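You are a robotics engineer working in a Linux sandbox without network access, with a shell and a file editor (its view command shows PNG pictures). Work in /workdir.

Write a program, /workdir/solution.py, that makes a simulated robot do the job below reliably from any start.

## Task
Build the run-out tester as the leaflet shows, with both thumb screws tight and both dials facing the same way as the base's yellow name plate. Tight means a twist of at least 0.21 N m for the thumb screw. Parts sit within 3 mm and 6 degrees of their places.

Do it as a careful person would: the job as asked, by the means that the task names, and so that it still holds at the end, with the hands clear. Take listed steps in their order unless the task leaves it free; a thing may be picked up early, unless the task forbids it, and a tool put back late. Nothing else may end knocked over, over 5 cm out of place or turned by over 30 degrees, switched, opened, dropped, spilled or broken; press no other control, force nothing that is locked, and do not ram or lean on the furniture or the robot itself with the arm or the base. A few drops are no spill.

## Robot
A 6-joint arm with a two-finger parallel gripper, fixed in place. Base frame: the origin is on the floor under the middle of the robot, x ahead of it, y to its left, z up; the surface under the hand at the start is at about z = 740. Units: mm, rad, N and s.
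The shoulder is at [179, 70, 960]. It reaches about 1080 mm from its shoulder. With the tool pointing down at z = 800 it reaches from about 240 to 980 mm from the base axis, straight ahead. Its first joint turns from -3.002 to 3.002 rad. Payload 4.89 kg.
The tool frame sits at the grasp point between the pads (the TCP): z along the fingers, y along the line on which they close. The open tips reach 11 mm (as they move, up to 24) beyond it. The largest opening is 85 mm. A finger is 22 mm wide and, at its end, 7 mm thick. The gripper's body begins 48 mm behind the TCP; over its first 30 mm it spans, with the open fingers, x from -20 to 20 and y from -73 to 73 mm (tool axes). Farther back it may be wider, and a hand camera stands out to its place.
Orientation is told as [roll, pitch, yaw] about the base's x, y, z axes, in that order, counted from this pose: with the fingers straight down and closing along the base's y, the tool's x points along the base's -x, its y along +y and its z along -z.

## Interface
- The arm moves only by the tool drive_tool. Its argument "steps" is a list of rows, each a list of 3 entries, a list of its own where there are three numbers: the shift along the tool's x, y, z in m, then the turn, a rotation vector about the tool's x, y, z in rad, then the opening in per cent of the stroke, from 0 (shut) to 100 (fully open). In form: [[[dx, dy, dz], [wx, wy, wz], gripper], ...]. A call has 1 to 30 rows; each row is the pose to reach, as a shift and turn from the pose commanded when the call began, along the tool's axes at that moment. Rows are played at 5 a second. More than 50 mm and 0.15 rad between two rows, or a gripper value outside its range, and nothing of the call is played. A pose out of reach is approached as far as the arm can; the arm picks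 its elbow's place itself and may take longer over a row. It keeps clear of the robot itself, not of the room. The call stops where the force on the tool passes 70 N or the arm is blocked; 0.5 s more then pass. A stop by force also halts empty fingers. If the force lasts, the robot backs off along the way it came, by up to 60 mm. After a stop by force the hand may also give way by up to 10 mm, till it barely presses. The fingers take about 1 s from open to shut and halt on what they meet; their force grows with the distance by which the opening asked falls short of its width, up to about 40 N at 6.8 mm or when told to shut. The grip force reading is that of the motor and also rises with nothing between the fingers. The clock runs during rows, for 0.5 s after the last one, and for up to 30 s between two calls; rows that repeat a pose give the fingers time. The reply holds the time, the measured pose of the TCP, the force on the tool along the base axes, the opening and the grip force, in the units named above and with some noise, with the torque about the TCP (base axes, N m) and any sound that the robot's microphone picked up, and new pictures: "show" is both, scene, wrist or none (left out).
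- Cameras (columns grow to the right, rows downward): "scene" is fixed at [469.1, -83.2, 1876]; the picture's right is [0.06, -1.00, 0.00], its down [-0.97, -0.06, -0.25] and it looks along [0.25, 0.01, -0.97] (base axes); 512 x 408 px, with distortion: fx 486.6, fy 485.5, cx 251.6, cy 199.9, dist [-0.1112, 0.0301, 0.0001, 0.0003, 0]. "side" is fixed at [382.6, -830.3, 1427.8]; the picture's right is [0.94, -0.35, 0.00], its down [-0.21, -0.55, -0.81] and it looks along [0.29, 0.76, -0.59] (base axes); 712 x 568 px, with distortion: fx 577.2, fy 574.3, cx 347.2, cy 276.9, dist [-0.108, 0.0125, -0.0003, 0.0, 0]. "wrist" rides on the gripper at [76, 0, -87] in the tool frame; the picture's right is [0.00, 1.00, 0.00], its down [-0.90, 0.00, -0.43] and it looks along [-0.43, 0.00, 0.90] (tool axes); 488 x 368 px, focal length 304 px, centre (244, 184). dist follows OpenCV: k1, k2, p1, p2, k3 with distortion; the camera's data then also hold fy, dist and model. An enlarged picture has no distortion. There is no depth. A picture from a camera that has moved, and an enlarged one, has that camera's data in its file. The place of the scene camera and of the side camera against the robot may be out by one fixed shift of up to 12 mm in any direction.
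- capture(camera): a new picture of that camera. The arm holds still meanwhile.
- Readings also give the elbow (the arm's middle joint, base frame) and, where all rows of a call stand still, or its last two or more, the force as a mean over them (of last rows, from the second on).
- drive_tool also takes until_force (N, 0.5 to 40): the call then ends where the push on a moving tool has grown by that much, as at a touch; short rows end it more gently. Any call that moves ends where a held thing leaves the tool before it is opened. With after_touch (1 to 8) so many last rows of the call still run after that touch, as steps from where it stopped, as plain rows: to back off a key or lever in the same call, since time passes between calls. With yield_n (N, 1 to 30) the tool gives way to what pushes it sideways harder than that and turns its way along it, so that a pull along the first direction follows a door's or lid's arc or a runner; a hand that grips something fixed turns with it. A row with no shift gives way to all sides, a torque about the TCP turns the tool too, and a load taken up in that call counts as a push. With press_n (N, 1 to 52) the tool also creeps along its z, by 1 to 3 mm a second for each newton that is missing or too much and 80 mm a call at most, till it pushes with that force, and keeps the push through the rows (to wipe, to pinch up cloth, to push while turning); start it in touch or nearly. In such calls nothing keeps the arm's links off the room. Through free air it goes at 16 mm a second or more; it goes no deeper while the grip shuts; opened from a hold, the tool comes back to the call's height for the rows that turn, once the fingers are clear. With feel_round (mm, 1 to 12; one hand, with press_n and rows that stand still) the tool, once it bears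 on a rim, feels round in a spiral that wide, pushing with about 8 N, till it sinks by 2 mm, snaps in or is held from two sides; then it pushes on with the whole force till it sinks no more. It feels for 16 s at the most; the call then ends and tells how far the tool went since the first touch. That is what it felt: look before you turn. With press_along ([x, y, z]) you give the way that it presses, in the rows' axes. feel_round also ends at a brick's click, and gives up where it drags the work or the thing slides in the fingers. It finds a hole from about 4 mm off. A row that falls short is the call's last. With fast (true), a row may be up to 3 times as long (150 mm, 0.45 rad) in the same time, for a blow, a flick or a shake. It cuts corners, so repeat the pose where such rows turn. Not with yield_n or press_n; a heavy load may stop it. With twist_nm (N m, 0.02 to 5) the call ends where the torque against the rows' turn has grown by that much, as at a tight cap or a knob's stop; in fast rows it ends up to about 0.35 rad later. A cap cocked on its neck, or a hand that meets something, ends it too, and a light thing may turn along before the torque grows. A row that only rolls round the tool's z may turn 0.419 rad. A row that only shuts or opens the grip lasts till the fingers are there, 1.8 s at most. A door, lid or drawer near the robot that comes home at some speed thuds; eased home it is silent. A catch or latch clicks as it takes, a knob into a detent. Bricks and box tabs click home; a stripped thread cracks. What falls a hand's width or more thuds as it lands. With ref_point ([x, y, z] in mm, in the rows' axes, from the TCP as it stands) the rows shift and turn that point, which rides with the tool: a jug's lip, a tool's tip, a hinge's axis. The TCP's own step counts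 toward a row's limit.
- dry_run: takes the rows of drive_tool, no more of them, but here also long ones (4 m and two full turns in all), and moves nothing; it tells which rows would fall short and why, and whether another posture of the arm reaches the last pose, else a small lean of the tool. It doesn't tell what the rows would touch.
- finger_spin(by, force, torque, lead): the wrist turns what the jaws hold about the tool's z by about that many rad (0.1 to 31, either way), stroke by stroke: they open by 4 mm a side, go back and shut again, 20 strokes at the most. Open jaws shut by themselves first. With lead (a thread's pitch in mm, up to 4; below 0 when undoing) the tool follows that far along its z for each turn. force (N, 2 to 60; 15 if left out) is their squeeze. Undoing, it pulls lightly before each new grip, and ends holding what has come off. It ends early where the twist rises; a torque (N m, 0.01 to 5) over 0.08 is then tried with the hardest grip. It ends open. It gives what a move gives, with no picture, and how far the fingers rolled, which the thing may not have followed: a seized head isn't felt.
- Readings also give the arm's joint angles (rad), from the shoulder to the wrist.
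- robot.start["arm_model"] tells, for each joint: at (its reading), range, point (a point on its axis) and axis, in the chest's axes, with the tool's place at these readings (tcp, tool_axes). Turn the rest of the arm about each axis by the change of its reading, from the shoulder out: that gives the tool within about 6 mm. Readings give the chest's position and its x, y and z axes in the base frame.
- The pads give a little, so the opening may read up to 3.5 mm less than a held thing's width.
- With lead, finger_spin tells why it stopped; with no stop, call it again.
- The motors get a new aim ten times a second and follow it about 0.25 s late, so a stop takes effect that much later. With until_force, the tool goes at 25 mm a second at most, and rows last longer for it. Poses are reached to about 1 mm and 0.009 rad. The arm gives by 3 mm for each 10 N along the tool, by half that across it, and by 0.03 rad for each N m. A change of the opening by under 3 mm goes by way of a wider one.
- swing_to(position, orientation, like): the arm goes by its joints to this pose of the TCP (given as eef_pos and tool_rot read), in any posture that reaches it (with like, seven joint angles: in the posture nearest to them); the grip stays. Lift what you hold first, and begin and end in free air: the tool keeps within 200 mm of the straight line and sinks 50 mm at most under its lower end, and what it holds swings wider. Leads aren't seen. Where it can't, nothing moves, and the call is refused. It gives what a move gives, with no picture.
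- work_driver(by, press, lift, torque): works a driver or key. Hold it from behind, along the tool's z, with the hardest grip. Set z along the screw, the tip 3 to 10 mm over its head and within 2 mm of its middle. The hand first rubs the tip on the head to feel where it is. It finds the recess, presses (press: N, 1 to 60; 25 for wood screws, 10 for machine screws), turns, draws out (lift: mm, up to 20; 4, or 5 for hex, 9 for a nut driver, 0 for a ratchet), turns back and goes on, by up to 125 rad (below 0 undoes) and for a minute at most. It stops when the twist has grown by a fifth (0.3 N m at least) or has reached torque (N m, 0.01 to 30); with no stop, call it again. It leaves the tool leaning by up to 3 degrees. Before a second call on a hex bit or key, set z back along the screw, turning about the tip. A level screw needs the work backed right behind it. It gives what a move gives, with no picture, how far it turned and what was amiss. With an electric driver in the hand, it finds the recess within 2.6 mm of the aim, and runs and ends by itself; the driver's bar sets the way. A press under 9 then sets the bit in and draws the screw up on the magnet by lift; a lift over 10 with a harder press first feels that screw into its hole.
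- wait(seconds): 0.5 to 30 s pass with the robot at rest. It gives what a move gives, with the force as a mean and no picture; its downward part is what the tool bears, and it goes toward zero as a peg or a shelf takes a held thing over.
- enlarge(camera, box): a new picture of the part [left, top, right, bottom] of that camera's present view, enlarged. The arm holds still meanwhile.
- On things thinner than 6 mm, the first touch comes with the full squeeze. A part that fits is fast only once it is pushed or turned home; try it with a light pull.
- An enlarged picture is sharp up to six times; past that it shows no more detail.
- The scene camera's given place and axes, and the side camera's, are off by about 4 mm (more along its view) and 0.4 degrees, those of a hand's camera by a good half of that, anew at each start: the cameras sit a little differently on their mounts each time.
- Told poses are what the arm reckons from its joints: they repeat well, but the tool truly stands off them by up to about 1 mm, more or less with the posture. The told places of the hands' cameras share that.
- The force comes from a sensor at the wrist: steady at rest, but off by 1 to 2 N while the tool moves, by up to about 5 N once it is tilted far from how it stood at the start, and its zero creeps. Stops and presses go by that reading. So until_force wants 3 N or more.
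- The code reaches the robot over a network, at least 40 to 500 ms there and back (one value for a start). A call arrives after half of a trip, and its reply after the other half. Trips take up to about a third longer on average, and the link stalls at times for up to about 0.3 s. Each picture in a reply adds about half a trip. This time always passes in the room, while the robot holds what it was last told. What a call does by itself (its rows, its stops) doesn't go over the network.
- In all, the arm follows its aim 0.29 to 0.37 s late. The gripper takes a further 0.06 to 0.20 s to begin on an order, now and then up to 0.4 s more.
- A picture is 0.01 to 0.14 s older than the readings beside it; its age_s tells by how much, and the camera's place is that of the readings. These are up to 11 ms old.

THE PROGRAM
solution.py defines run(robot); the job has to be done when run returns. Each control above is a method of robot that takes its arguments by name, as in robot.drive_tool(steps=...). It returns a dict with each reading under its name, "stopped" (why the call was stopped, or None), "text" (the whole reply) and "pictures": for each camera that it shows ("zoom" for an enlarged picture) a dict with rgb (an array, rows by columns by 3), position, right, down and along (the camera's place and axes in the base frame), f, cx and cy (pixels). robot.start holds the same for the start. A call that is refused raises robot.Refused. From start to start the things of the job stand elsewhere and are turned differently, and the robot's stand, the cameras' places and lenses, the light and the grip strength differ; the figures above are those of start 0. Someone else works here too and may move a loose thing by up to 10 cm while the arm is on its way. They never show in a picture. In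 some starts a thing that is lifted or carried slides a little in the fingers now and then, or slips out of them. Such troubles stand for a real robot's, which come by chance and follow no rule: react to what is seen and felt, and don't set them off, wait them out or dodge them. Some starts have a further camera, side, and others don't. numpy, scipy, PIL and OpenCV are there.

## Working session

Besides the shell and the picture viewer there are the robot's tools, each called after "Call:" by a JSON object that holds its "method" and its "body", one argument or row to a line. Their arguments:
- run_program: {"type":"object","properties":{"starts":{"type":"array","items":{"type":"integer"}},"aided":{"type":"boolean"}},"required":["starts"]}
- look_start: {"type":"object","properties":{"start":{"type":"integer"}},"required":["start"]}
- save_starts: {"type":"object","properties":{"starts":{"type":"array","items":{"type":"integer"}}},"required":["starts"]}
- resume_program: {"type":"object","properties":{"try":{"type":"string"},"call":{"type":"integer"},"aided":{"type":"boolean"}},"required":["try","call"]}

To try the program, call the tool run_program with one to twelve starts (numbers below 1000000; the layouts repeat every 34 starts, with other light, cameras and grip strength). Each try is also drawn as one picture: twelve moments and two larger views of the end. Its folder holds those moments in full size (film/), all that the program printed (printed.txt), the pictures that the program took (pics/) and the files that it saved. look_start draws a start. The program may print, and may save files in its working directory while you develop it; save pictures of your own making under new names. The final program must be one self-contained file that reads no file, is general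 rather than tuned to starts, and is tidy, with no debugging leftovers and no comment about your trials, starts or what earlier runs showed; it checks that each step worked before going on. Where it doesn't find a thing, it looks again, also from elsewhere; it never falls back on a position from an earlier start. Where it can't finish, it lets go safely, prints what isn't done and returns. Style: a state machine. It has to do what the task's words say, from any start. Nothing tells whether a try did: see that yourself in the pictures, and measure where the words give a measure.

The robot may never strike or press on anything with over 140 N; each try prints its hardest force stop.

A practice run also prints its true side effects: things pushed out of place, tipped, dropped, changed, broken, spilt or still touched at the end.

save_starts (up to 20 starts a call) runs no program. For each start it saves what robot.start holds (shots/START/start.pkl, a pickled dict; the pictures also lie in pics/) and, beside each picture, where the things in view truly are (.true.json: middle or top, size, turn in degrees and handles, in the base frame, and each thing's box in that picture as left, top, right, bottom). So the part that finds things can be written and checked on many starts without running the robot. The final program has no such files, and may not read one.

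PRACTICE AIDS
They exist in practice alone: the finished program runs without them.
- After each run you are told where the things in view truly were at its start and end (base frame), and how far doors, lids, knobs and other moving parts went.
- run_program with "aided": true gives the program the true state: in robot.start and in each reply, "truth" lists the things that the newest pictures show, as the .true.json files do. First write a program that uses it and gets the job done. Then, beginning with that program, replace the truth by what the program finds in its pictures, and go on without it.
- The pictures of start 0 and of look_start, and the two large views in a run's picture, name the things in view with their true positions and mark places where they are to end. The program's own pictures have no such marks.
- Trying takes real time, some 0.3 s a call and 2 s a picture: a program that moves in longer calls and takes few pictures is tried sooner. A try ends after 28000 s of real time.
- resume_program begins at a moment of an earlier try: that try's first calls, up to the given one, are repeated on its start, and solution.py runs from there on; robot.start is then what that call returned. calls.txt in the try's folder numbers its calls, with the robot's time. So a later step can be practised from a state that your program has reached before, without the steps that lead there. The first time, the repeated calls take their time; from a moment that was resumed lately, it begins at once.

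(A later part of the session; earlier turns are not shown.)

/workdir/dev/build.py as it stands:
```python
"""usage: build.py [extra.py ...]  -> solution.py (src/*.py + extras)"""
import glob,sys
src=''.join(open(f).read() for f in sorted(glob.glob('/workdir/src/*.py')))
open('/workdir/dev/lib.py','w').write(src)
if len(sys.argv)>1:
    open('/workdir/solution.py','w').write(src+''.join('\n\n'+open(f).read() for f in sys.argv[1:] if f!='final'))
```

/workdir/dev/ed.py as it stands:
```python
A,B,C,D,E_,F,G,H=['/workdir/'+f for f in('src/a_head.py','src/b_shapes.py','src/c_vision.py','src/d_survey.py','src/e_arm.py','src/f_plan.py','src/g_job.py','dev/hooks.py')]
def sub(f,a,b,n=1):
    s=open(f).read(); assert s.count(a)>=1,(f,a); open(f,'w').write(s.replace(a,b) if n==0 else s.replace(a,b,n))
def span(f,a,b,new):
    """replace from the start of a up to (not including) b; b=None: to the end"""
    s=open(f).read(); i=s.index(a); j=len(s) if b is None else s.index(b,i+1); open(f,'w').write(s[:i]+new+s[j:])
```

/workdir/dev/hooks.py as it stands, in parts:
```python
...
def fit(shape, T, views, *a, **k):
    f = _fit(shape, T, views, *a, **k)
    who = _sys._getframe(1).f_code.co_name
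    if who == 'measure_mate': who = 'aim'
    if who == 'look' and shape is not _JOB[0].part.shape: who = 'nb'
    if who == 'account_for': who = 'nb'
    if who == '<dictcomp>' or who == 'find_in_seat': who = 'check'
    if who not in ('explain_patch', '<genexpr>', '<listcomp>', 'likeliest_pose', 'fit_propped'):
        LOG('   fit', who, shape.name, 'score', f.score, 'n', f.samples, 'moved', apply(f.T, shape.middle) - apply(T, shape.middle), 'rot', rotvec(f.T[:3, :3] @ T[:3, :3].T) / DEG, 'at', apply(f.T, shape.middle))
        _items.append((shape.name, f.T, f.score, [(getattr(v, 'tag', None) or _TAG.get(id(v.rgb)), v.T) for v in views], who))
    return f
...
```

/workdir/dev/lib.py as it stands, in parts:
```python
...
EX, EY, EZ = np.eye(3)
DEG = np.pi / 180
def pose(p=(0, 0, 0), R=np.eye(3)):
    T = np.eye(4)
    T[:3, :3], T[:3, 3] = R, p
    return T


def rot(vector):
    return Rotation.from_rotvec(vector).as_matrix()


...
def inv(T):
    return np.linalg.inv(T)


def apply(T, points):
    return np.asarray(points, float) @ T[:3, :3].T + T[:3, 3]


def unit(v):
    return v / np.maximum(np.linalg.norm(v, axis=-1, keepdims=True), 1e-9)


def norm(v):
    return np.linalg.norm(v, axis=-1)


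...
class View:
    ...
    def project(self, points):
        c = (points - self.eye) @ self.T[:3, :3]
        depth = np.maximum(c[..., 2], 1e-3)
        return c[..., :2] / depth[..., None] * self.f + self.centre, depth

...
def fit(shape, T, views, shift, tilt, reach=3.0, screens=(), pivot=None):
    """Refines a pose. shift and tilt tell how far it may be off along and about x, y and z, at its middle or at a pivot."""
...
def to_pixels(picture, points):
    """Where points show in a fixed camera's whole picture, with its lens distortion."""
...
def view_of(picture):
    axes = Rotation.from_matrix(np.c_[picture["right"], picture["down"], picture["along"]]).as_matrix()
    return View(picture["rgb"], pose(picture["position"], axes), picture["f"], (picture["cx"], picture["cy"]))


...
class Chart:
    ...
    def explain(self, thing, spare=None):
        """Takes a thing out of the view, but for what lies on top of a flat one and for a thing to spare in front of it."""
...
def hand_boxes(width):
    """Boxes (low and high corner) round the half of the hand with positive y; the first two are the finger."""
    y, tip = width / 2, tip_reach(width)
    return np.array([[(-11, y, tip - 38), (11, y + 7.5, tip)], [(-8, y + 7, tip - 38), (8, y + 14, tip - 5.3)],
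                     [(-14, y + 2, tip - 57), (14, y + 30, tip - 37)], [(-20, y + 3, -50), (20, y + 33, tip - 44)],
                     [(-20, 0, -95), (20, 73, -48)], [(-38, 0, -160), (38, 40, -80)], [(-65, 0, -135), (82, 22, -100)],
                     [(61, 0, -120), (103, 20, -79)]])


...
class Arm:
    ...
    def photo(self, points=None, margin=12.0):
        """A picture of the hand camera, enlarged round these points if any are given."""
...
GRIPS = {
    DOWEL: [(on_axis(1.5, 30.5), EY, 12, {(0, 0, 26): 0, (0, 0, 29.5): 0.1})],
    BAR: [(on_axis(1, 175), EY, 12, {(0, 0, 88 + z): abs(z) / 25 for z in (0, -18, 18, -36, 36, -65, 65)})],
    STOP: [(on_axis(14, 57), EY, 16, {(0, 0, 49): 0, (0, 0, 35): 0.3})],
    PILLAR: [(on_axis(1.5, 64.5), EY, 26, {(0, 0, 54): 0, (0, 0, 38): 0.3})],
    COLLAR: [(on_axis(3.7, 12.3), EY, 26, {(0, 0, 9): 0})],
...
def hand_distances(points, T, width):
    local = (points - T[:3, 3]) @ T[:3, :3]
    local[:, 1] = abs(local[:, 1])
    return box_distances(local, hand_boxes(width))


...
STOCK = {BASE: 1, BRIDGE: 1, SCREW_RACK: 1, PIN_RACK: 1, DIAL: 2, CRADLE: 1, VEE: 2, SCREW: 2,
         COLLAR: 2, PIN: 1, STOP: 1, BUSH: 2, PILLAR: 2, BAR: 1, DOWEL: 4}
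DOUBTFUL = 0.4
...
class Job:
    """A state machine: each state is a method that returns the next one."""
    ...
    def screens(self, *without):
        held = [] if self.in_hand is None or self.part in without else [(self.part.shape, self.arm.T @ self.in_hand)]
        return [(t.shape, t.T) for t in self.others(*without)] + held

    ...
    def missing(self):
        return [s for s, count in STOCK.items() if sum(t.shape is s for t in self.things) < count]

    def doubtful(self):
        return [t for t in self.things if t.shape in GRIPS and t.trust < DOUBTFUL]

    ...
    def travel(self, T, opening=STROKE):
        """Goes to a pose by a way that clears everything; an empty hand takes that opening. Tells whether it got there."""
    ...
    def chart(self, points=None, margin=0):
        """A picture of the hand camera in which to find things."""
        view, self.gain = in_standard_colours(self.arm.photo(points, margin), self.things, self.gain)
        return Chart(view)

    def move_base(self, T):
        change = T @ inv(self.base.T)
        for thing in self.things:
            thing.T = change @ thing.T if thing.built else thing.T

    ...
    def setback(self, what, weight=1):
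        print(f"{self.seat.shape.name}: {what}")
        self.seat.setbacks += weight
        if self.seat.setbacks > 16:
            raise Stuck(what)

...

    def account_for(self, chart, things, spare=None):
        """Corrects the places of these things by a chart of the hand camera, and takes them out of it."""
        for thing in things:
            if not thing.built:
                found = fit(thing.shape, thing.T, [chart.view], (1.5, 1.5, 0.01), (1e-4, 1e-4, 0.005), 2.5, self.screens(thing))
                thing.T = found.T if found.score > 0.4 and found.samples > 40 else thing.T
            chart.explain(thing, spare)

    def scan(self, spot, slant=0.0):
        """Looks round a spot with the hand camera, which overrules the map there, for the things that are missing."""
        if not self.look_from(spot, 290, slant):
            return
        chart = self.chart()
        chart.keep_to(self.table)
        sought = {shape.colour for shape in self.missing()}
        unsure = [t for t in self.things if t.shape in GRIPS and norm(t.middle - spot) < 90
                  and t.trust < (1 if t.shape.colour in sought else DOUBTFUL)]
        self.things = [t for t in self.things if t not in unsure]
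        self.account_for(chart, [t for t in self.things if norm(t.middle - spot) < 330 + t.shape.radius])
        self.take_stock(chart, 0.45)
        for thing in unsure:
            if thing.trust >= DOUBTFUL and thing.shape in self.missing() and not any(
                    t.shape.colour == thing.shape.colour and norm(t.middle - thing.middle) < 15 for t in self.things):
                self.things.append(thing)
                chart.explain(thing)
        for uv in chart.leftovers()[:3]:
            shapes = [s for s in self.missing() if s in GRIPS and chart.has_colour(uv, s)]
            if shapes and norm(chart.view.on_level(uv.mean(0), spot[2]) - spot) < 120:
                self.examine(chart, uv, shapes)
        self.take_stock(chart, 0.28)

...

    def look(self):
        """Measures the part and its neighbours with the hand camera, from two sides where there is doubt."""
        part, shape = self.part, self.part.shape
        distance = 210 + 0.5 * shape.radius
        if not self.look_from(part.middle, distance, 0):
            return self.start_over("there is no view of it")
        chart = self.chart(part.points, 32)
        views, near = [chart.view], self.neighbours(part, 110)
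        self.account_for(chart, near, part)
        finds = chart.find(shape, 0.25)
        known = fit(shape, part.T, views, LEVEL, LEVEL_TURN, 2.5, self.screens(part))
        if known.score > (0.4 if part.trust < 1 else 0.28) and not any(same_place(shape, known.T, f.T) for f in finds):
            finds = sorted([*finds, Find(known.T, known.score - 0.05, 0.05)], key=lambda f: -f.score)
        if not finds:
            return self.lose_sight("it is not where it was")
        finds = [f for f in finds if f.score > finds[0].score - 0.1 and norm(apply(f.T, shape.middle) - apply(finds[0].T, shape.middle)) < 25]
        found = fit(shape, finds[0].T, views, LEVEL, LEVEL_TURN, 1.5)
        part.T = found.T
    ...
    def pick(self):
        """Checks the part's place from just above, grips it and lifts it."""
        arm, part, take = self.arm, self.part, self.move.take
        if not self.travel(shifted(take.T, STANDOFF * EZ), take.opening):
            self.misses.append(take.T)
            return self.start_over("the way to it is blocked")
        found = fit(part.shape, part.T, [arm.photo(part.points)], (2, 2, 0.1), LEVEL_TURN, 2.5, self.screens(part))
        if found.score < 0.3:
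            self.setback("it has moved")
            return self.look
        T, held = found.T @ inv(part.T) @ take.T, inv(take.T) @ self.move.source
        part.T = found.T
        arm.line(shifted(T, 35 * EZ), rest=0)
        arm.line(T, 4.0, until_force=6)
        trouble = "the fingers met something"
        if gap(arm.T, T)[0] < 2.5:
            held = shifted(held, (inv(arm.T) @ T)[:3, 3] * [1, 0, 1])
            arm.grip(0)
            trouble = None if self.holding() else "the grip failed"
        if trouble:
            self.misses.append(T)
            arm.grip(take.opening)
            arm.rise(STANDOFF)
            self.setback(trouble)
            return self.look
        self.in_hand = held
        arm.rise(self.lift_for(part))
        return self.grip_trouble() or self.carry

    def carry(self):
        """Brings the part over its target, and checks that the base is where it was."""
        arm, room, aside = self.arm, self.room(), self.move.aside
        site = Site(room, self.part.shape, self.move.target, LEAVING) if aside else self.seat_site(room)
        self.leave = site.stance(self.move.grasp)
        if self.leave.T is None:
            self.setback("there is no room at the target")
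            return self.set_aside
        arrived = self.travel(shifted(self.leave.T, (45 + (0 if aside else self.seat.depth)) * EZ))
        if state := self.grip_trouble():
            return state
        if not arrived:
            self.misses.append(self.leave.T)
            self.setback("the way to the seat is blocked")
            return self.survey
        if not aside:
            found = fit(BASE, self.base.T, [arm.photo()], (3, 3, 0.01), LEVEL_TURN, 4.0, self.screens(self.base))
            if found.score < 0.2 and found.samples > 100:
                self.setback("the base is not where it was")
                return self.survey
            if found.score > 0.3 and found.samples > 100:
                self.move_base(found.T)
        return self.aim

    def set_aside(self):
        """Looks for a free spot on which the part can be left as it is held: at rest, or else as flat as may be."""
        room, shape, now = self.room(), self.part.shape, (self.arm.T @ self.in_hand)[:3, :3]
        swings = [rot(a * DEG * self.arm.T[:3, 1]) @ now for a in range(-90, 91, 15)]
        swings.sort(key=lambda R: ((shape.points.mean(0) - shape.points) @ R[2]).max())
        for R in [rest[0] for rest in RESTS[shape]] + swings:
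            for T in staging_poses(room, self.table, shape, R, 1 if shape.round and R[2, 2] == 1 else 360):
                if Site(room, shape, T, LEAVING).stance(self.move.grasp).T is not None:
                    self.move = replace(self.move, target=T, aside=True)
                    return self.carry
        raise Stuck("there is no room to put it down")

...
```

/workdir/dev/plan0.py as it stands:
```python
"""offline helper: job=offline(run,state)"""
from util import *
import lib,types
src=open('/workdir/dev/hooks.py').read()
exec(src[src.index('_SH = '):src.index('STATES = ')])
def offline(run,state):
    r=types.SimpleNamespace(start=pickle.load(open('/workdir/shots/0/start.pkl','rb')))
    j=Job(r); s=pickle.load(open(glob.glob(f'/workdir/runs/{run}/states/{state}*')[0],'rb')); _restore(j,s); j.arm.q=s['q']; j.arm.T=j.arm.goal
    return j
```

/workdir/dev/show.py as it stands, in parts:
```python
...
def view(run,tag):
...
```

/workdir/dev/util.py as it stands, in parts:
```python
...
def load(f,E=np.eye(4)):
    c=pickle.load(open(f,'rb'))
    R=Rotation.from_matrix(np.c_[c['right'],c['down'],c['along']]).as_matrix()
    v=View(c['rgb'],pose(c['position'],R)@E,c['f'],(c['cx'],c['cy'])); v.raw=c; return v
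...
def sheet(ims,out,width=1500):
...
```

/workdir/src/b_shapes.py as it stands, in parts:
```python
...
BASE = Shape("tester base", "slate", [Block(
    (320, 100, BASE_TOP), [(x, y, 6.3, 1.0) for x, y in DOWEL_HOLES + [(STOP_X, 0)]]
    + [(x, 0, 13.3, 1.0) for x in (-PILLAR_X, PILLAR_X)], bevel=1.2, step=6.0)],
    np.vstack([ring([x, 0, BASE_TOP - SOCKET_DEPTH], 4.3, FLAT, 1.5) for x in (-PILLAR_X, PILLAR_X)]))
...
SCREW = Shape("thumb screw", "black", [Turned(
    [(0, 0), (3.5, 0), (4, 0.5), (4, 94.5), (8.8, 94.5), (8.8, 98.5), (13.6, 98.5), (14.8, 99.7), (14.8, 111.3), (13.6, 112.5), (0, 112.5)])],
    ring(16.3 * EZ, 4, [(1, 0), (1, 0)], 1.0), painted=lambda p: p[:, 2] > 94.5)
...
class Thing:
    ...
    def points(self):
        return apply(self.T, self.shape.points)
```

```bash
cd /workdir/dev; cat > e1.py <<'EOF'
from ed import *
sub(G,"return [t for t in self.things if t.shape in GRIPS and t.trust < DOUBTFUL]","return [t for t in self.things if t.trust < DOUBTFUL]")
sub(G,'''        unsure = [t for t in self.things if t.shape in GRIPS and norm(t.middle - spot) < 90
                  and t.trust < (1 if t.shape.colour in sought else DOUBTFUL)]''','''        unsure = [t for t in self.things if norm(t.middle - spot) < 90 and t.trust < (1 if t.shape.colour in sought else DOUBTFUL)]''')
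span(G,"    def account_for(","    def scan(",'''    def account_for(self, chart, things, spare=None):
        """Corrects the places of these things by a chart of the hand camera, and takes them out of it. Returns those that it belies."""
        belied = []
        for thing in things:
            if not thing.built:
                found = fit(thing.shape, thing.T, [chart.view], (1.5, 1.5, 0.01), (1e-4, 1e-4, 0.005), 2.5, self.screens(thing))
                if found.score > 0.4 and found.samples > 40:
                    thing.T, thing.trust = found.T, thing.trust if thing.shape in GRIPS else 1.0
                elif found.score < 0.15 and found.samples > 60 and thing.trust > 0 and thing.shape in STOCK:
                    belied.append(thing)
            chart.explain(thing, spare)
        return belied

''')
sub(G,'''    def look(self):
''','''    def look_again_for(self, other):
        """Seeks a neighbour of the part close by and, failing that, on a new map."""
        self.setback(f"the {other.shape.name} beside it is not where it was")
        other.trust = 0
        self.scan(other.middle)
        if other.shape not in self.missing():
            return self.choose
        self.phantoms.append(other)
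        return self.survey

    def look(self):
''')
sub(G,'''        self.account_for(chart, near, part)
''','''        for other in self.account_for(chart, near, part):
            return self.look_again_for(other)
''')
sub(G,'''            self.setback(trouble)
            return self.look
''','''            self.setback(trouble)
            self.spots = [part.middle] if self.missing() else []
            return self.search if self.spots else self.look
''')
span(G,"        if not aside:\n            found = fit(BASE","    def set_aside",'''        if not aside and not self.follow_base(arm.photo()):
            self.setback("the base is not where it was")
            return self.survey
        return self.aim

    def follow_base(self, view):
        """Corrects the base's place by a picture; a leap has to fit clearly better. Tells whether the base may be there."""
        near, far = (fit(BASE, self.base.T, [view], (play, play, 0.01), (1e-4, 1e-4, swing), reach, self.screens(self.base))
                     for play, swing, reach in ((0.7, 0.002, 2.0), (3, 0.03, 4.0)))
        found = far if far.score > near.score + 0.08 else near
        if found.score > 0.3 and found.samples > 100:
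            self.move_base(found.T)
        return found.score > 0.2 or found.samples < 100

''')
sub(H,"    if who == 'measure_mate': who = 'aim'\n","    if who == 'measure_mate': who = 'aim'\n    if who == '<genexpr>' and shape is BASE and _sys._getframe(2).f_code.co_name == 'follow_base': who = 'carry'\n")
EOF
python3 e1.py; cd ..; python3 dev/build.py; awk '/call 382/,/call 411/' runs/018_start8/log.txt | grep -v "fit check" | cut -c1-230 | head -32;  awk '/call 410/,/call 500/' runs/018_start3/log.txt | grep -v "fit check" | cut -c1-230 | head -70
```

```text
== choose 15:orange pin orange pin  call 382 real 2238
== look 16:bush bush  call 382 real 2238
   #383 drive 16  t1190 [810.9, -215.1, 851.3] F [-0.5, 0.5, 0.5] w 84.80  
   photo p097 #384 f 933
   find bush 0.82 [ 802.4  -182.07  750.  ] z [0. 0. 1.] next [('0.59', '-1.0')]
   fit look bush score 0.77 n 118 moved [0.73 0.49 0.  ] rot [-0.  0. -0.] at [ 802.4  -182.07  750.  ]
   fit look bush score 0.76 n 118 moved [-0.   -0.01  0.  ] rot [-0.  0. -0.] at [ 802.4  -182.08  750.  ]
== plan 16:bush bush  call 384 real 2242
   move cost 3.95 w 20.00 open 36.00 take 0.18 tilt 0 G [ 0.    0.   -1.    0.    0.   37.84] 
== pick 16:bush bush  call 384 real 2245
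   #385 drive 24  t1199 [794.3, -183.1, 893.5] F [0.2, -0.1, 0.6] w 35.90  
   #386 drive 9  t1201 [802.4, -182.2, 832.8] F [0.6, -0.3, 0.8] w 35.90  
   photo p098 #387 f 1473
   fit pick bush score 0.74 n 154 moved [ 0.04 -0.15  0.02] rot [-0. -0. -0.] at [ 802.44 -182.23  750.02]
   #388 drive 1  t1202 [802.1, -182.0, 813.0] F [0.8, -0.9, 0.5] w 35.90  
   #389 drive 10 {'until_force': 6} t1205 [802.0, -181.8, 782.7] F [-0.1, -0.3, 0.3] w 35.90 stopped in row 10: TOUCH 
   #390 drive 10  t1208 [802.0, -181.9, 837.5] F [0.3, 0.0, -0.4] w 35.90  
!! setback the fingers met something
== look 16:bush bush  call 390 real 2259
   #391 drive 27  t1214 [831.0, -200.9, 851.9] F [0.8, 0.2, 0.5] w 85.30  
   photo p099 #392 f 939
   find bush 0.77 [ 802.32 -182.36  750.  ] z [-0.  0.  1.] next [('0.56', '-1.0')]
   fit look bush score 0.66 n 118 moved [-0.11 -0.13  0.  ] rot [-0. -0. -0.] at [ 802.33 -182.36  750.02]
   fit look bush score 0.66 n 118 moved [-0.  0.  0.] rot [-0. -0. -0.] at [ 802.32 -182.36  750.  ]
== plan 16:bush bush  call 392 real 2264
   move cost 4.58 w 20.00 open 36.00 take 0.30 tilt 0 G [ 0.    0.   -1.   -6.    0.   37.84] 
== pick 16:bush bush  call 392 real 2268
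   #393 drive 25  t1224 [803.6, -187.6, 894.8] F [0.1, -0.1, 1.2] w 35.90  
   #394 drive 7  t1226 [804.8, -187.6, 832.8] F [0.0, -0.4, 0.7] w 35.90  
   photo p100 #395 f 1484
   fit pick bush score 0.73 n 157 moved [-0.12  0.08  0.02] rot [-0. -0. -0.] at [ 802.2  -182.29  750.02]
   #396 drive 1  t1227 [805.1, -187.6, 813.5] F [0.5, 0.2, -0.6] w 35.90  
== survey 16:bush None  call 410 real 2441
   #411 drive 20  t1380 [199.3, -381.7, 1089.1] F [0.7, 0.9, -0.5] w 85.10  
   map p100
   stock rack 0.75 [ 838 -252  766]; rack 0.74 [799 359 754]; dial 0.62 [ 631 -329  749]; dial 0.62 [ 707 -418  749]; cradle 0.76 [798  65 749]; bush 0.68 [ 587 -378  750]; bush 0.56 [ 750 -118  749] 
== search 16:bush None  call 432 real 2482
== choose 16:bush None  call 432 real 2482
== look 16:bush bush  call 432 real 2482
   #433 drive 21  t1418 [762.2, -150.6, 855.9] F [0.1, 0.4, -1.3] w 85.10  
   photo p101 #434 f 910
   fit nb screw rack score 0.32 n 10 moved [ 0.91 -1.23  0.  ] rot [ 0.   -0.   -0.04] at [ 838.92 -252.78  766.  ]
   fit nb cradle score 0.00 n 0 moved [0. 0. 0.] rot [0. 0. 0.] at [798.24  64.67 749.  ]
   find bush 0.73 [ 749.51 -117.47  749.34] z [-0.46  0.84  0.28] next [('0.55', '0.0')]
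   fit look bush score 0.59 n 160 moved [-0.25  0.52 -0.  ] rot [-0.   -0.   -0.64] at [ 749.51 -117.47  749.34]
   fit look bush score 0.60 n 160 moved [ 0. -0. -0.] rot [-0.   -0.   -0.13] at [ 749.51 -117.47  749.34]
   #435 drive 16  t1423 [725.7, -170.9, 844.8] F [0.5, 0.7, -0.8] w 85.10  
   photo p102 #436 f 1178
   likeliest 0.53 [ 749.49 -117.5   749.34] z [-0.46  0.85  0.28]
== plan 16:bush bush  call 436 real 2502
   move cost 23.82 w 20.00 open 36.00 take 0.27 tilt 8 G [  0.99   0.    -0.13 -18.68   0.    18.46] aside
== pick 16:bush bush  call 436 real 2503
   #437 drive 29  t1432 [748.2, -115.2, 824.6] F [0.4, 0.4, 0.2] w 36.10  
   photo p103 #438 f 1332
   fit pick bush score 0.61 n 168 moved [ 0.49 -1.04  0.02] rot [-0.   -0.    0.39] at [ 749.98 -118.54  749.35]
   #439 drive 1  t1434 [748.1, -116.2, 804.8] F [0.7, 0.1, -0.6] w 36.10  
   #440 drive 10 {'until_force': 6} t1437 [748.5, -116.3, 770.1] F [0.4, -0.2, 0.1] w 36.10  
   #441 drive 1  t1439 [748.5, -116.3, 770.2] F [0.2, 0.5, 0.4] w 19.40  
   #442 drive 10  t1442 [748.8, -116.7, 824.8] F [0.5, 0.3, -1.1] w 19.40  
== carry 16:bush bush  call 442 real 2518
   #443 drive 26  t1448 [520.6, 321.6, 836.4] F [0.5, 0.0, -1.6] w 0.00 stopped in row 25: the held thing left the tool; the commanded pose is now the measured one ['heard: thud']
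!! setback it slipped out
== survey 16:bush None  call 443 real 2525
   #444 drive 27  t1455 [199.5, -380.5, 1089.9] F [0.6, 0.5, 0.0] w 85.10  
   map p104
   stock rack 0.75 [ 838 -252  766]; rack 0.74 [799 359 754]; dial 0.62 [ 708 -419  749]; dial 0.62 [ 631 -329  749]; cradle 0.76 [798  65 749]; bush 0.69 [ 587 -378  750]; bush 0.55 [609 282 750] 
== search 16:bush None  call 465 real 2581
== choose 16:bush None  call 465 real 2581
== look 16:bush bush  call 465 real 2581
   #466 drive 28  t1501 [637.3, 265.1, 854.8] F [0.2, 0.3, 0.0] w 85.10  
   photo p105 #467 f 917
   find bush 0.66 [608.54 281.64 750.  ] z [ 0.8  0.6 -0. ] next [('0.45', '0.3')]
   fit look bush score 0.41 n 121 moved [-0.37 -0.03  0.  ] rot [-0.    0.   -0.49] at [608.54 281.65 750.  ]
   fit look bush score 0.42 n 121 moved [0.   0.01 0.  ] rot [-0.    0.    0.08] at [608.55 281.65 750.  ]
   #468 drive 13  t1506 [599.9, 330.7, 848.0] F [-0.1, 0.5, 0.4] w 85.10  
   photo p106 #469 f 1116
   likeliest 0.45 [608.54 282.17 750.  ] z [ 0.8  0.6 -0. ]
== plan 16:bush bush  call 469 real 2603
   move cost 8.69 w 20.00 open 36.00 take 1.74 tilt 45 G [  0.71   0.    -0.71 -16.5    0.    28.26] aside
== pick 16:bush bush  call 469 real 2605
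   #470 drive 20  t1514 [622.9, 292.9, 821.2] F [-1.0, -0.1, -0.7] w 36.50  
   photo p107 #471 f 1470
   fit pick bush score 0.64 n 142 moved [ 0.19 -0.4  -0.  ] rot [-0.    0.   -0.26] at [608.73 281.76 750.  ]
   #472 drive 1  t1515 [623.0, 292.6, 800.8] F [-0.3, -0.4, -0.8] w 36.50  
   #473 drive 10 {'until_force': 6} t1518 [623.2, 292.7, 766.2] F [-1.0, 0.3, -0.2] w 36.50  
   #474 drive 1  t1520 [623.3, 292.6, 766.3] F [-0.8, 0.3, -0.6] w 19.40  
   #475 drive 10  t1523 [623.2, 292.1, 821.0] F [-1.0, 0.0, -1.4] w 19.40  
== carry 16:bush bush  call 475 real 2616
   #476 drive 24  t1530 [504.4, 313.8, 813.8] F [-0.2, 1.5, -1.0] w 19.40  
== aim 16:bush bush  call 476 real 2624
   #477 drive 6 {'until_force': 8} t1532 [504.6, 314.4, 784.2] F [0.3, 1.3, -1.1] w 19.40  
   photo p108 #478 f 727
   fit measure_in_hand bush score 0.54 n 142 moved [ 0.31 -0.01  0.33] rot [-0.05  0.67  0.05] at [ 1.68 -0.01 24.62]
== put_down 16:bush bush  call 478 real 2632
   #479 drive 4 {'until_force': 6} t1538 [504.6, 314.4, 773.5] F [0.3, 0.7, -0.8] w 19.40  
   #480 drive 11 {'until_force': 3} t1540 [504.6, 314.7, 768.6] F [0.1, 1.0, -0.2] w 19.40 stopped in row 9: TOUCH 
   #481 drive 1  t1542 [504.6, 314.7, 768.6] F [-0.4, 0.9, -0.5] w 29.60  
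   #482 drive 10  t1545 [504.7, 314.7, 823.3] F [-0.9, 0.7, -1.1] w 29.60  
== choose 16:bush bush  call 482 real 2642
== look 16:bush bush  call 482 real 2642
   #483 drive 24  t1551 [531.8, 290.2, 855.4] F [0.4, 0.3, -0.9] w 85.10  
   photo p109 #484 f 933
```

```bash
cd /workdir/dev; python3 show.py 018_start8 97w 98w 99w 018_start3 105 106 107 && echo ok; grep -n "^389\|^ *389" ../runs/018_start8/calls.txt | cut -c1-400
```

```text
ok
389:389 1204.8 s drive_tool
```

View /tmp/a.png

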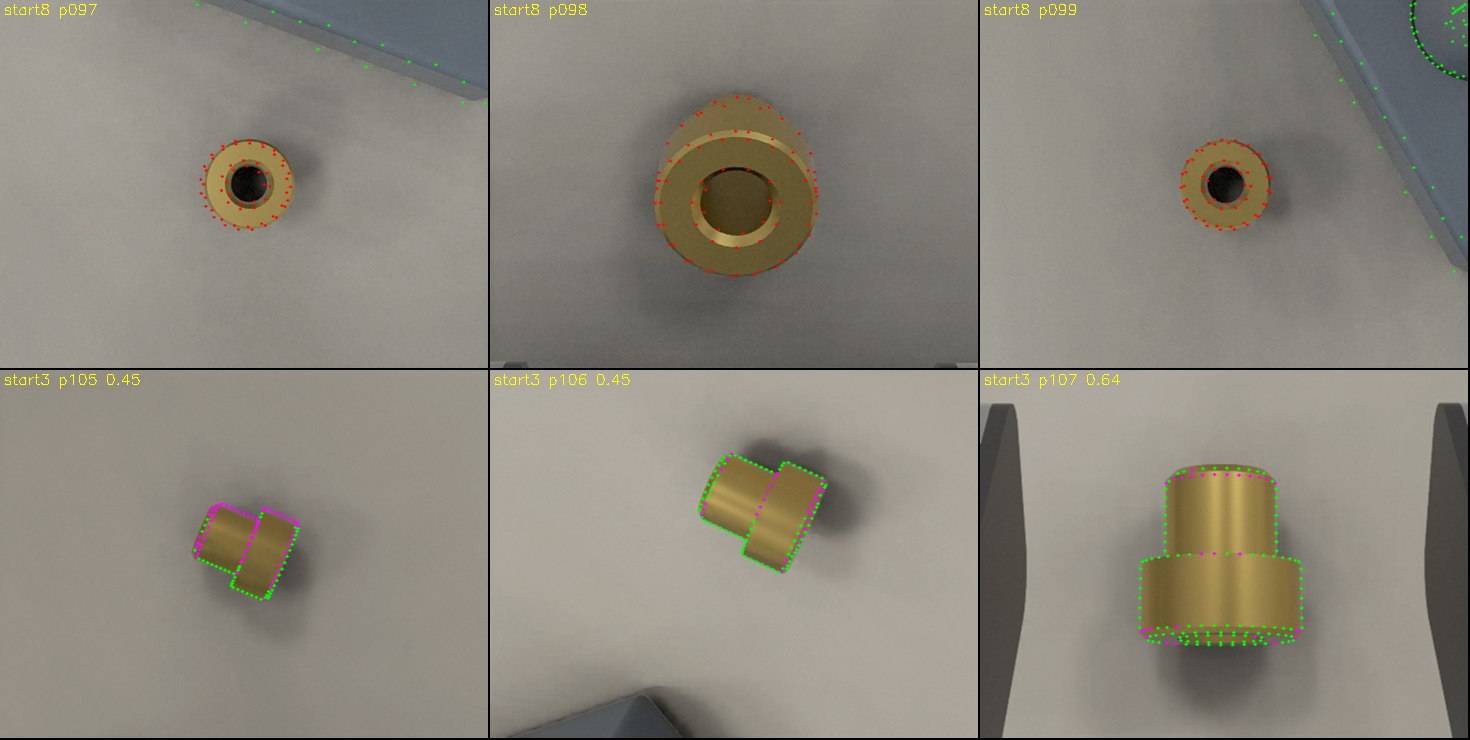

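```bash
cd /workdir/dev; cat > t23.py <<'EOF'
from show import *
for tag,p in (('p098',[802.0, -181.8, 782.7]),('p100',[805.1,-187.6,777.8])):
    v=view('018_start8',tag); T=v.d['tool'].copy(); T[:3,3]=p; print(T[:3,:3].round(2).T)
    for t in v.things:
        d=hand_distances(t.points,T,36)
        if d.min()<25: print(t.shape.name,d.min().round(1),apply(inv(T),t.points[d.argmin()]))
    s=[t for t in v.things if t.shape is SCREW]; s=min(s,key=lambda t:norm(t.middle-p)); print('head top centre',apply(inv(T),apply(s.T,112.5*EZ)))
EOF
python3 t23.py
```

```text
[[-0.01 -1.    0.  ]
 [-1.    0.01 -0.  ]
 [ 0.   -0.   -1.  ]]
thumb screw 11.1 [-49.07   3.64 -82.16]
collar 20.0 [-51.56   3.69 -65.36]
bush 7.7 [  0.21 -10.35  23.42]
head top centre [-63.87   3.7  -83.37]
[[ 0.5  -0.87  0.  ]
 [-0.87 -0.5  -0.  ]
 [ 0.   -0.   -1.  ]]
tester base 19.1 [-24.03 -42.47  10.7 ]
bridge 20.2 [-42.59 -34.02 -60.37]
thumb screw 10.6 [-48.64 -30.72 -87.2 ]
collar 16.1 [-50.43 -28.4  -69.7 ]
bush 7.8 [ -7.02 -10.16  18.47]
head top centre [-63.36 -29.21 -88.45]
```

```bash
cd /workdir; ls runs/017*/ runs/017*/pics | head -40; ls runs/018_start8/film; ls runs | grep -v "^01[0-8]" | tr '\n' ' '
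```

```text
runs/017_start13/:
calls.txt
dry.pkl
film
film.png
fits.pkl
log.txt
pics
printed.txt
solution.py
start.pkl
states
views

runs/017_start13/pics:
000_scene.json
000_scene.png
000_side.json
000_side.png
000_wrist.json
000_wrist.png
003_scene.json
003_scene.png
004_zoom.json
004_zoom.png
005_zoom.json
005_zoom.png
006_zoom.json
006_zoom.png
007_zoom.json
007_zoom.png
008_zoom.json
008_zoom.png
009_zoom.json
009_zoom.png
010_zoom.json
010_zoom.png
011_zoom.json
011_zoom.png
012_zoom.json
00_0s.png
01_81s.png
02_117s.png
03_175s.png
04_235s.png
05_332s.png
06_417s.png
07_578s.png
08_721s.png
09_1164s.png
10_1360s.png
11_1567s.png
002_start0 003_start0 004_start0 005_start1 005_start18 005_start2 005_start3 005_start6 005_start9 006_start2 007_start2 007_start4 008_start3 009_start0 009_start3 009_start5 009_start8 
```

```bash
cd /workdir; cat > /tmp/probe.py <<'EOF'
import pickle
def run(robot):
    job=Job(robot); arm=job.arm; side=robot.start['pictures']['side']; eye=np.array(side['position']); out=[]
    p=np.array([560,-400,1000.]); 
    for a in (0,45,90,135,180,-90):
        mid=p+np.array([0,60,80]); sight=unit(mid-eye); z=unit(-EZ+sight[2]*sight); R=np.c_[np.cross(sight,z),sight,z]@rot(a*DEG*EZ)
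        T=pose(mid+100*z,R)
        if not job.travel(T,36): print('no',a); continue
        uv=to_pixels(side,mid[None])[0]
        z=robot.enlarge(camera='side',box=[int(uv[0]-160),int(uv[1]-128),int(uv[0]+160),int(uv[1]+128)])['pictures']['zoom']
        out.append((arm.T,z))
    pickle.dump(out,open('hand.pkl','wb'))
EOF
python3 dev/build.py /tmp/probe.py
```

```text
(no output)
```

Call:
{"method": "run_program", "body": {
  "starts": [0],
  "aided": true
}}

```text
start 0: the program ran to its end; ended at 31 s after 14 calls; force stops 0; side effects: none; picture: runs/019_start0/film.png
truly, at the start (base frame, mm): tester base middle [748.0, 15.0, 753.0], turned -90.0 degrees; steel dowel middle [776.0, 317.0, 756.0], turned -162.0 degrees; steel dowel middle [800.0, 194.0, 756.0], turned 164.0 degrees; steel dowel middle [940.0, 373.0, 756.0], turned 96.0 degrees; steel dowel middle [678.0, -19.0, 756.0], turned -100.0 degrees; brass end stop middle [664.0, 77.0, 769.0], turned -165.0 degrees; vee block middle [659.0, 274.0, 757.0], turned 157.0 degrees; vee block middle [728.0, 300.0, 757.0], turned -175.0 degrees; test bar middle [884.0, 96.0, 746.0], turned 79.0 degrees; bridge pillar middle [648.0, -104.0, 776.0], turned -114.0 degrees; bridge pillar middle [969.0, -278.0, 776.0], turned -151.0 degrees; tester bridge middle [918.0, 15.0, 746.0], turned -90.0 degrees; clamp collar middle [525.0, -189.0, 746.0], turned -108.0 degrees; clamp collar middle [598.0, -221.0, 746.0], turned 40.0 degrees; brass stem bush middle [720.0, -236.0, 750.0], turned -70.0 degrees; brass stem bush middle [993.0, -389.0, 750.0], turned -60.0 degrees
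truly, at the end (base frame, mm): tester base middle [748.0, 15.0, 753.0], turned -90.0 degrees; steel dowel middle [776.0, 317.0, 756.0], turned -162.0 degrees; steel dowel middle [800.0, 194.0, 756.0], turned 164.0 degrees; steel dowel middle [940.0, 373.0, 756.0], turned 96.0 degrees; steel dowel middle [678.0, -19.0, 756.0], turned -100.0 degrees; brass end stop middle [664.0, 77.0, 769.0], turned -165.0 degrees; vee block middle [659.0, 274.0, 757.0], turned 157.0 degrees; vee block middle [728.0, 300.0, 757.0], turned -175.0 degrees; test bar middle [884.0, 96.0, 746.0], turned 79.0 degrees; bridge pillar middle [648.0, -104.0, 776.0], turned -114.0 degrees; bridge pillar middle [969.0, -278.0, 776.0], turned -151.0 degrees; tester bridge middle [918.0, 15.0, 746.0], turned -90.0 degrees; clamp collar middle [525.0, -189.0, 746.0], turned -108.0 degrees; clamp collar middle [598.0, -221.0, 746.0], turned 40.0 degrees; brass stem bush middle [720.0, -236.0, 750.0], turned -70.0 degrees; brass stem bush middle [993.0, -389.0, 750.0], turned -60.0 degrees
```

```bash
cd /workdir/dev; cat > t24.py <<'EOF'
from util import *
ims=[]
for T,z in pickle.load(open('/workdir/runs/019_start0/hand.pkl','rb')):
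    v=view_of(z); im=(255*(v.rgb/255.)**0.55).astype(np.uint8).copy()
    for lo,hi in hand_boxes(36):
        for s in (1,-1):
            c=np.array(list(product(*zip(lo,hi))))*[1,s,1]; uv=v.project(apply(T,c))[0]
            cv2.polylines(im,[cv2.convexHull((uv*8-4).astype(np.int32))],True,(0,255,0),1,cv2.LINE_AA,3)
    ims.append(im)
print(len(ims),ims[0].shape); sheet(ims[:6],'/tmp/a.png',1450)
EOF
python3 t24.py
```

```text
6 (571, 712, 3)
```

View /tmp/a.png

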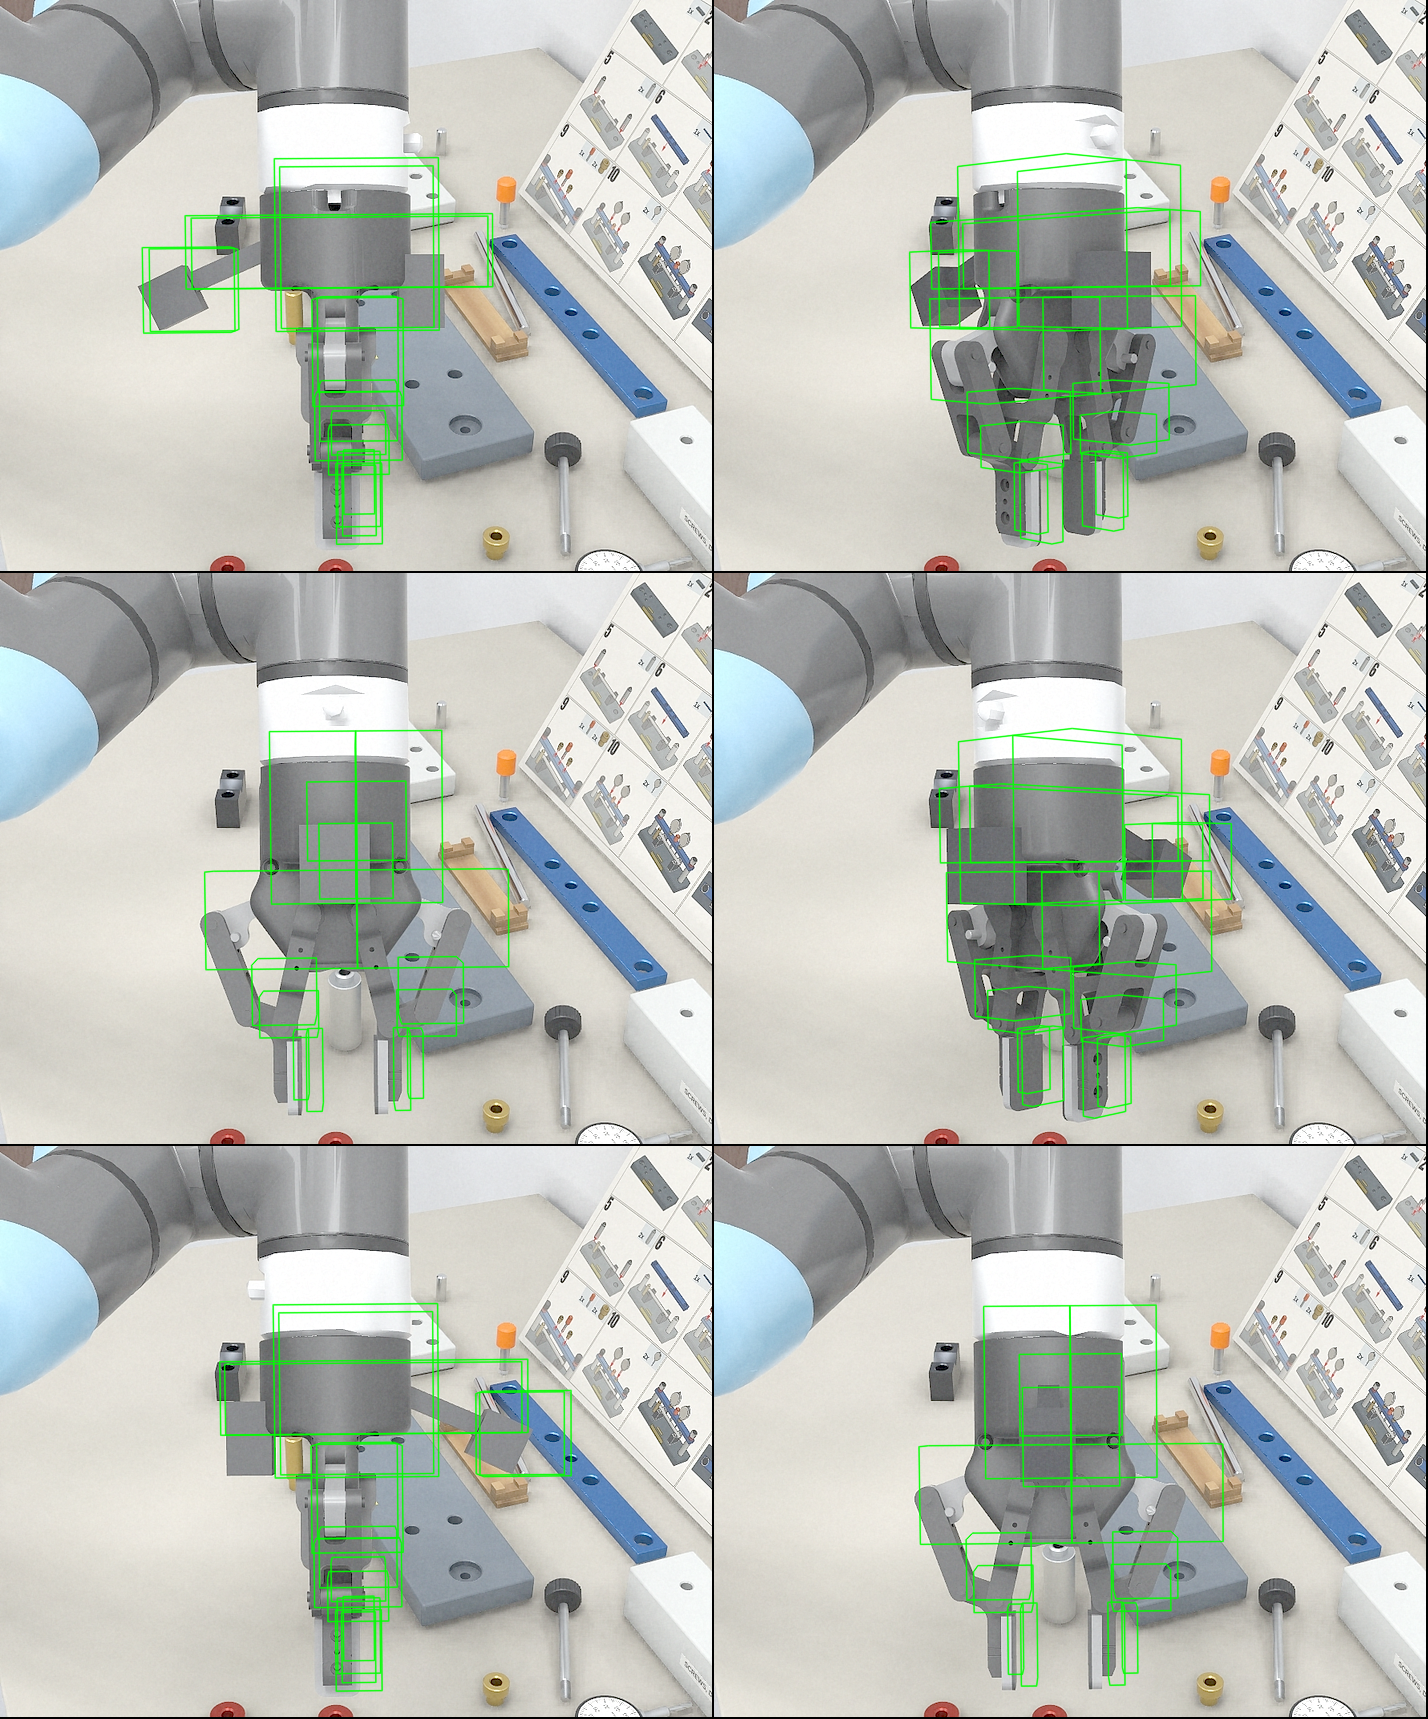

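```bash
cd /workdir/dev; cat > e1.py <<'EOF'
from ed import *
sub(E_,'''[(-38, 0, -160), (38, 40, -80)], [(-65, 0, -135), (82, 22, -100)],
                     [(61, 0, -120), (103, 20, -79)]])''','''[(-38, 0, -160), (38, 40, -80)], [(-56, 0, -122), (0, 18, -81)],
                     [(0, 0, -128), (70, 12, -100)], [(61, 0, -120), (101, 20, -79)]])''')
EOF
python3 e1.py; cd ..; python3 dev/build.py
cd dev; cat t20.py | head -20; timeout 500 python3 t20.py 018_start8 018_start12 2>&1 | cut -c1-900
```

```text
"""replan every move of a run offline (from the state saved after the look)"""
from plan0 import *
import re,io,contextlib
for run in sys.argv[1:]:
    log=open(f'/workdir/runs/{run}/log.txt').read(); out=[]; done=set()
    for m in re.finditer(r'== look (\d+):.* call (\d+) real.*\n((?:[^=].*\n)*)== plan.*\n((?:[^=].*\n)*)',log):
        old=re.search(r'move cost (\S+)',m.group(4))
        if not old or 'setback' in m.group(4) or int(m.group(2))>620: continue
        j=offline(run,'%04d_look'%int(m.group(2))); old=float(old.group(1))
        if 'aside call' in m.group(0).split('\n')[0]: continue
        j.seat.setbacks=0; j.misses=[]
        t=time.time()
        with contextlib.redirect_stdout(io.StringIO()) as f: nxt=j.plan()
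        new=j.move.cost if j.move else np.inf
        if abs(new-old)>0.6 or nxt.__name__!='pick' or time.time()-t>8: out.append('%s:%s %.1f>%.1f%s %s %s%.0fs'%(m.group(1),j.seat.shape.name[-5:],old,new,'A'*bool(j.move and j.move.aside),nxt.__name__,f.getvalue().strip()[-28:],time.time()-t))
    print(run,' | '.join(out),flush=True)
018_start8 0:dowel 3.0>3.0 pick 8s | 3:dowel 17.1>11.6A pick 9s | 16:bush 4.0>5.8 pick 3s | 16:bush 4.6>5.7 pick 3s
018_start12 
```

```bash
cd /workdir; python3 dev/build.py dev/hooks.py /tmp/cfg.py; tail -2 solution.py
```

```text
STOP_AT=lambda job,name: _N["calls"]>900
```

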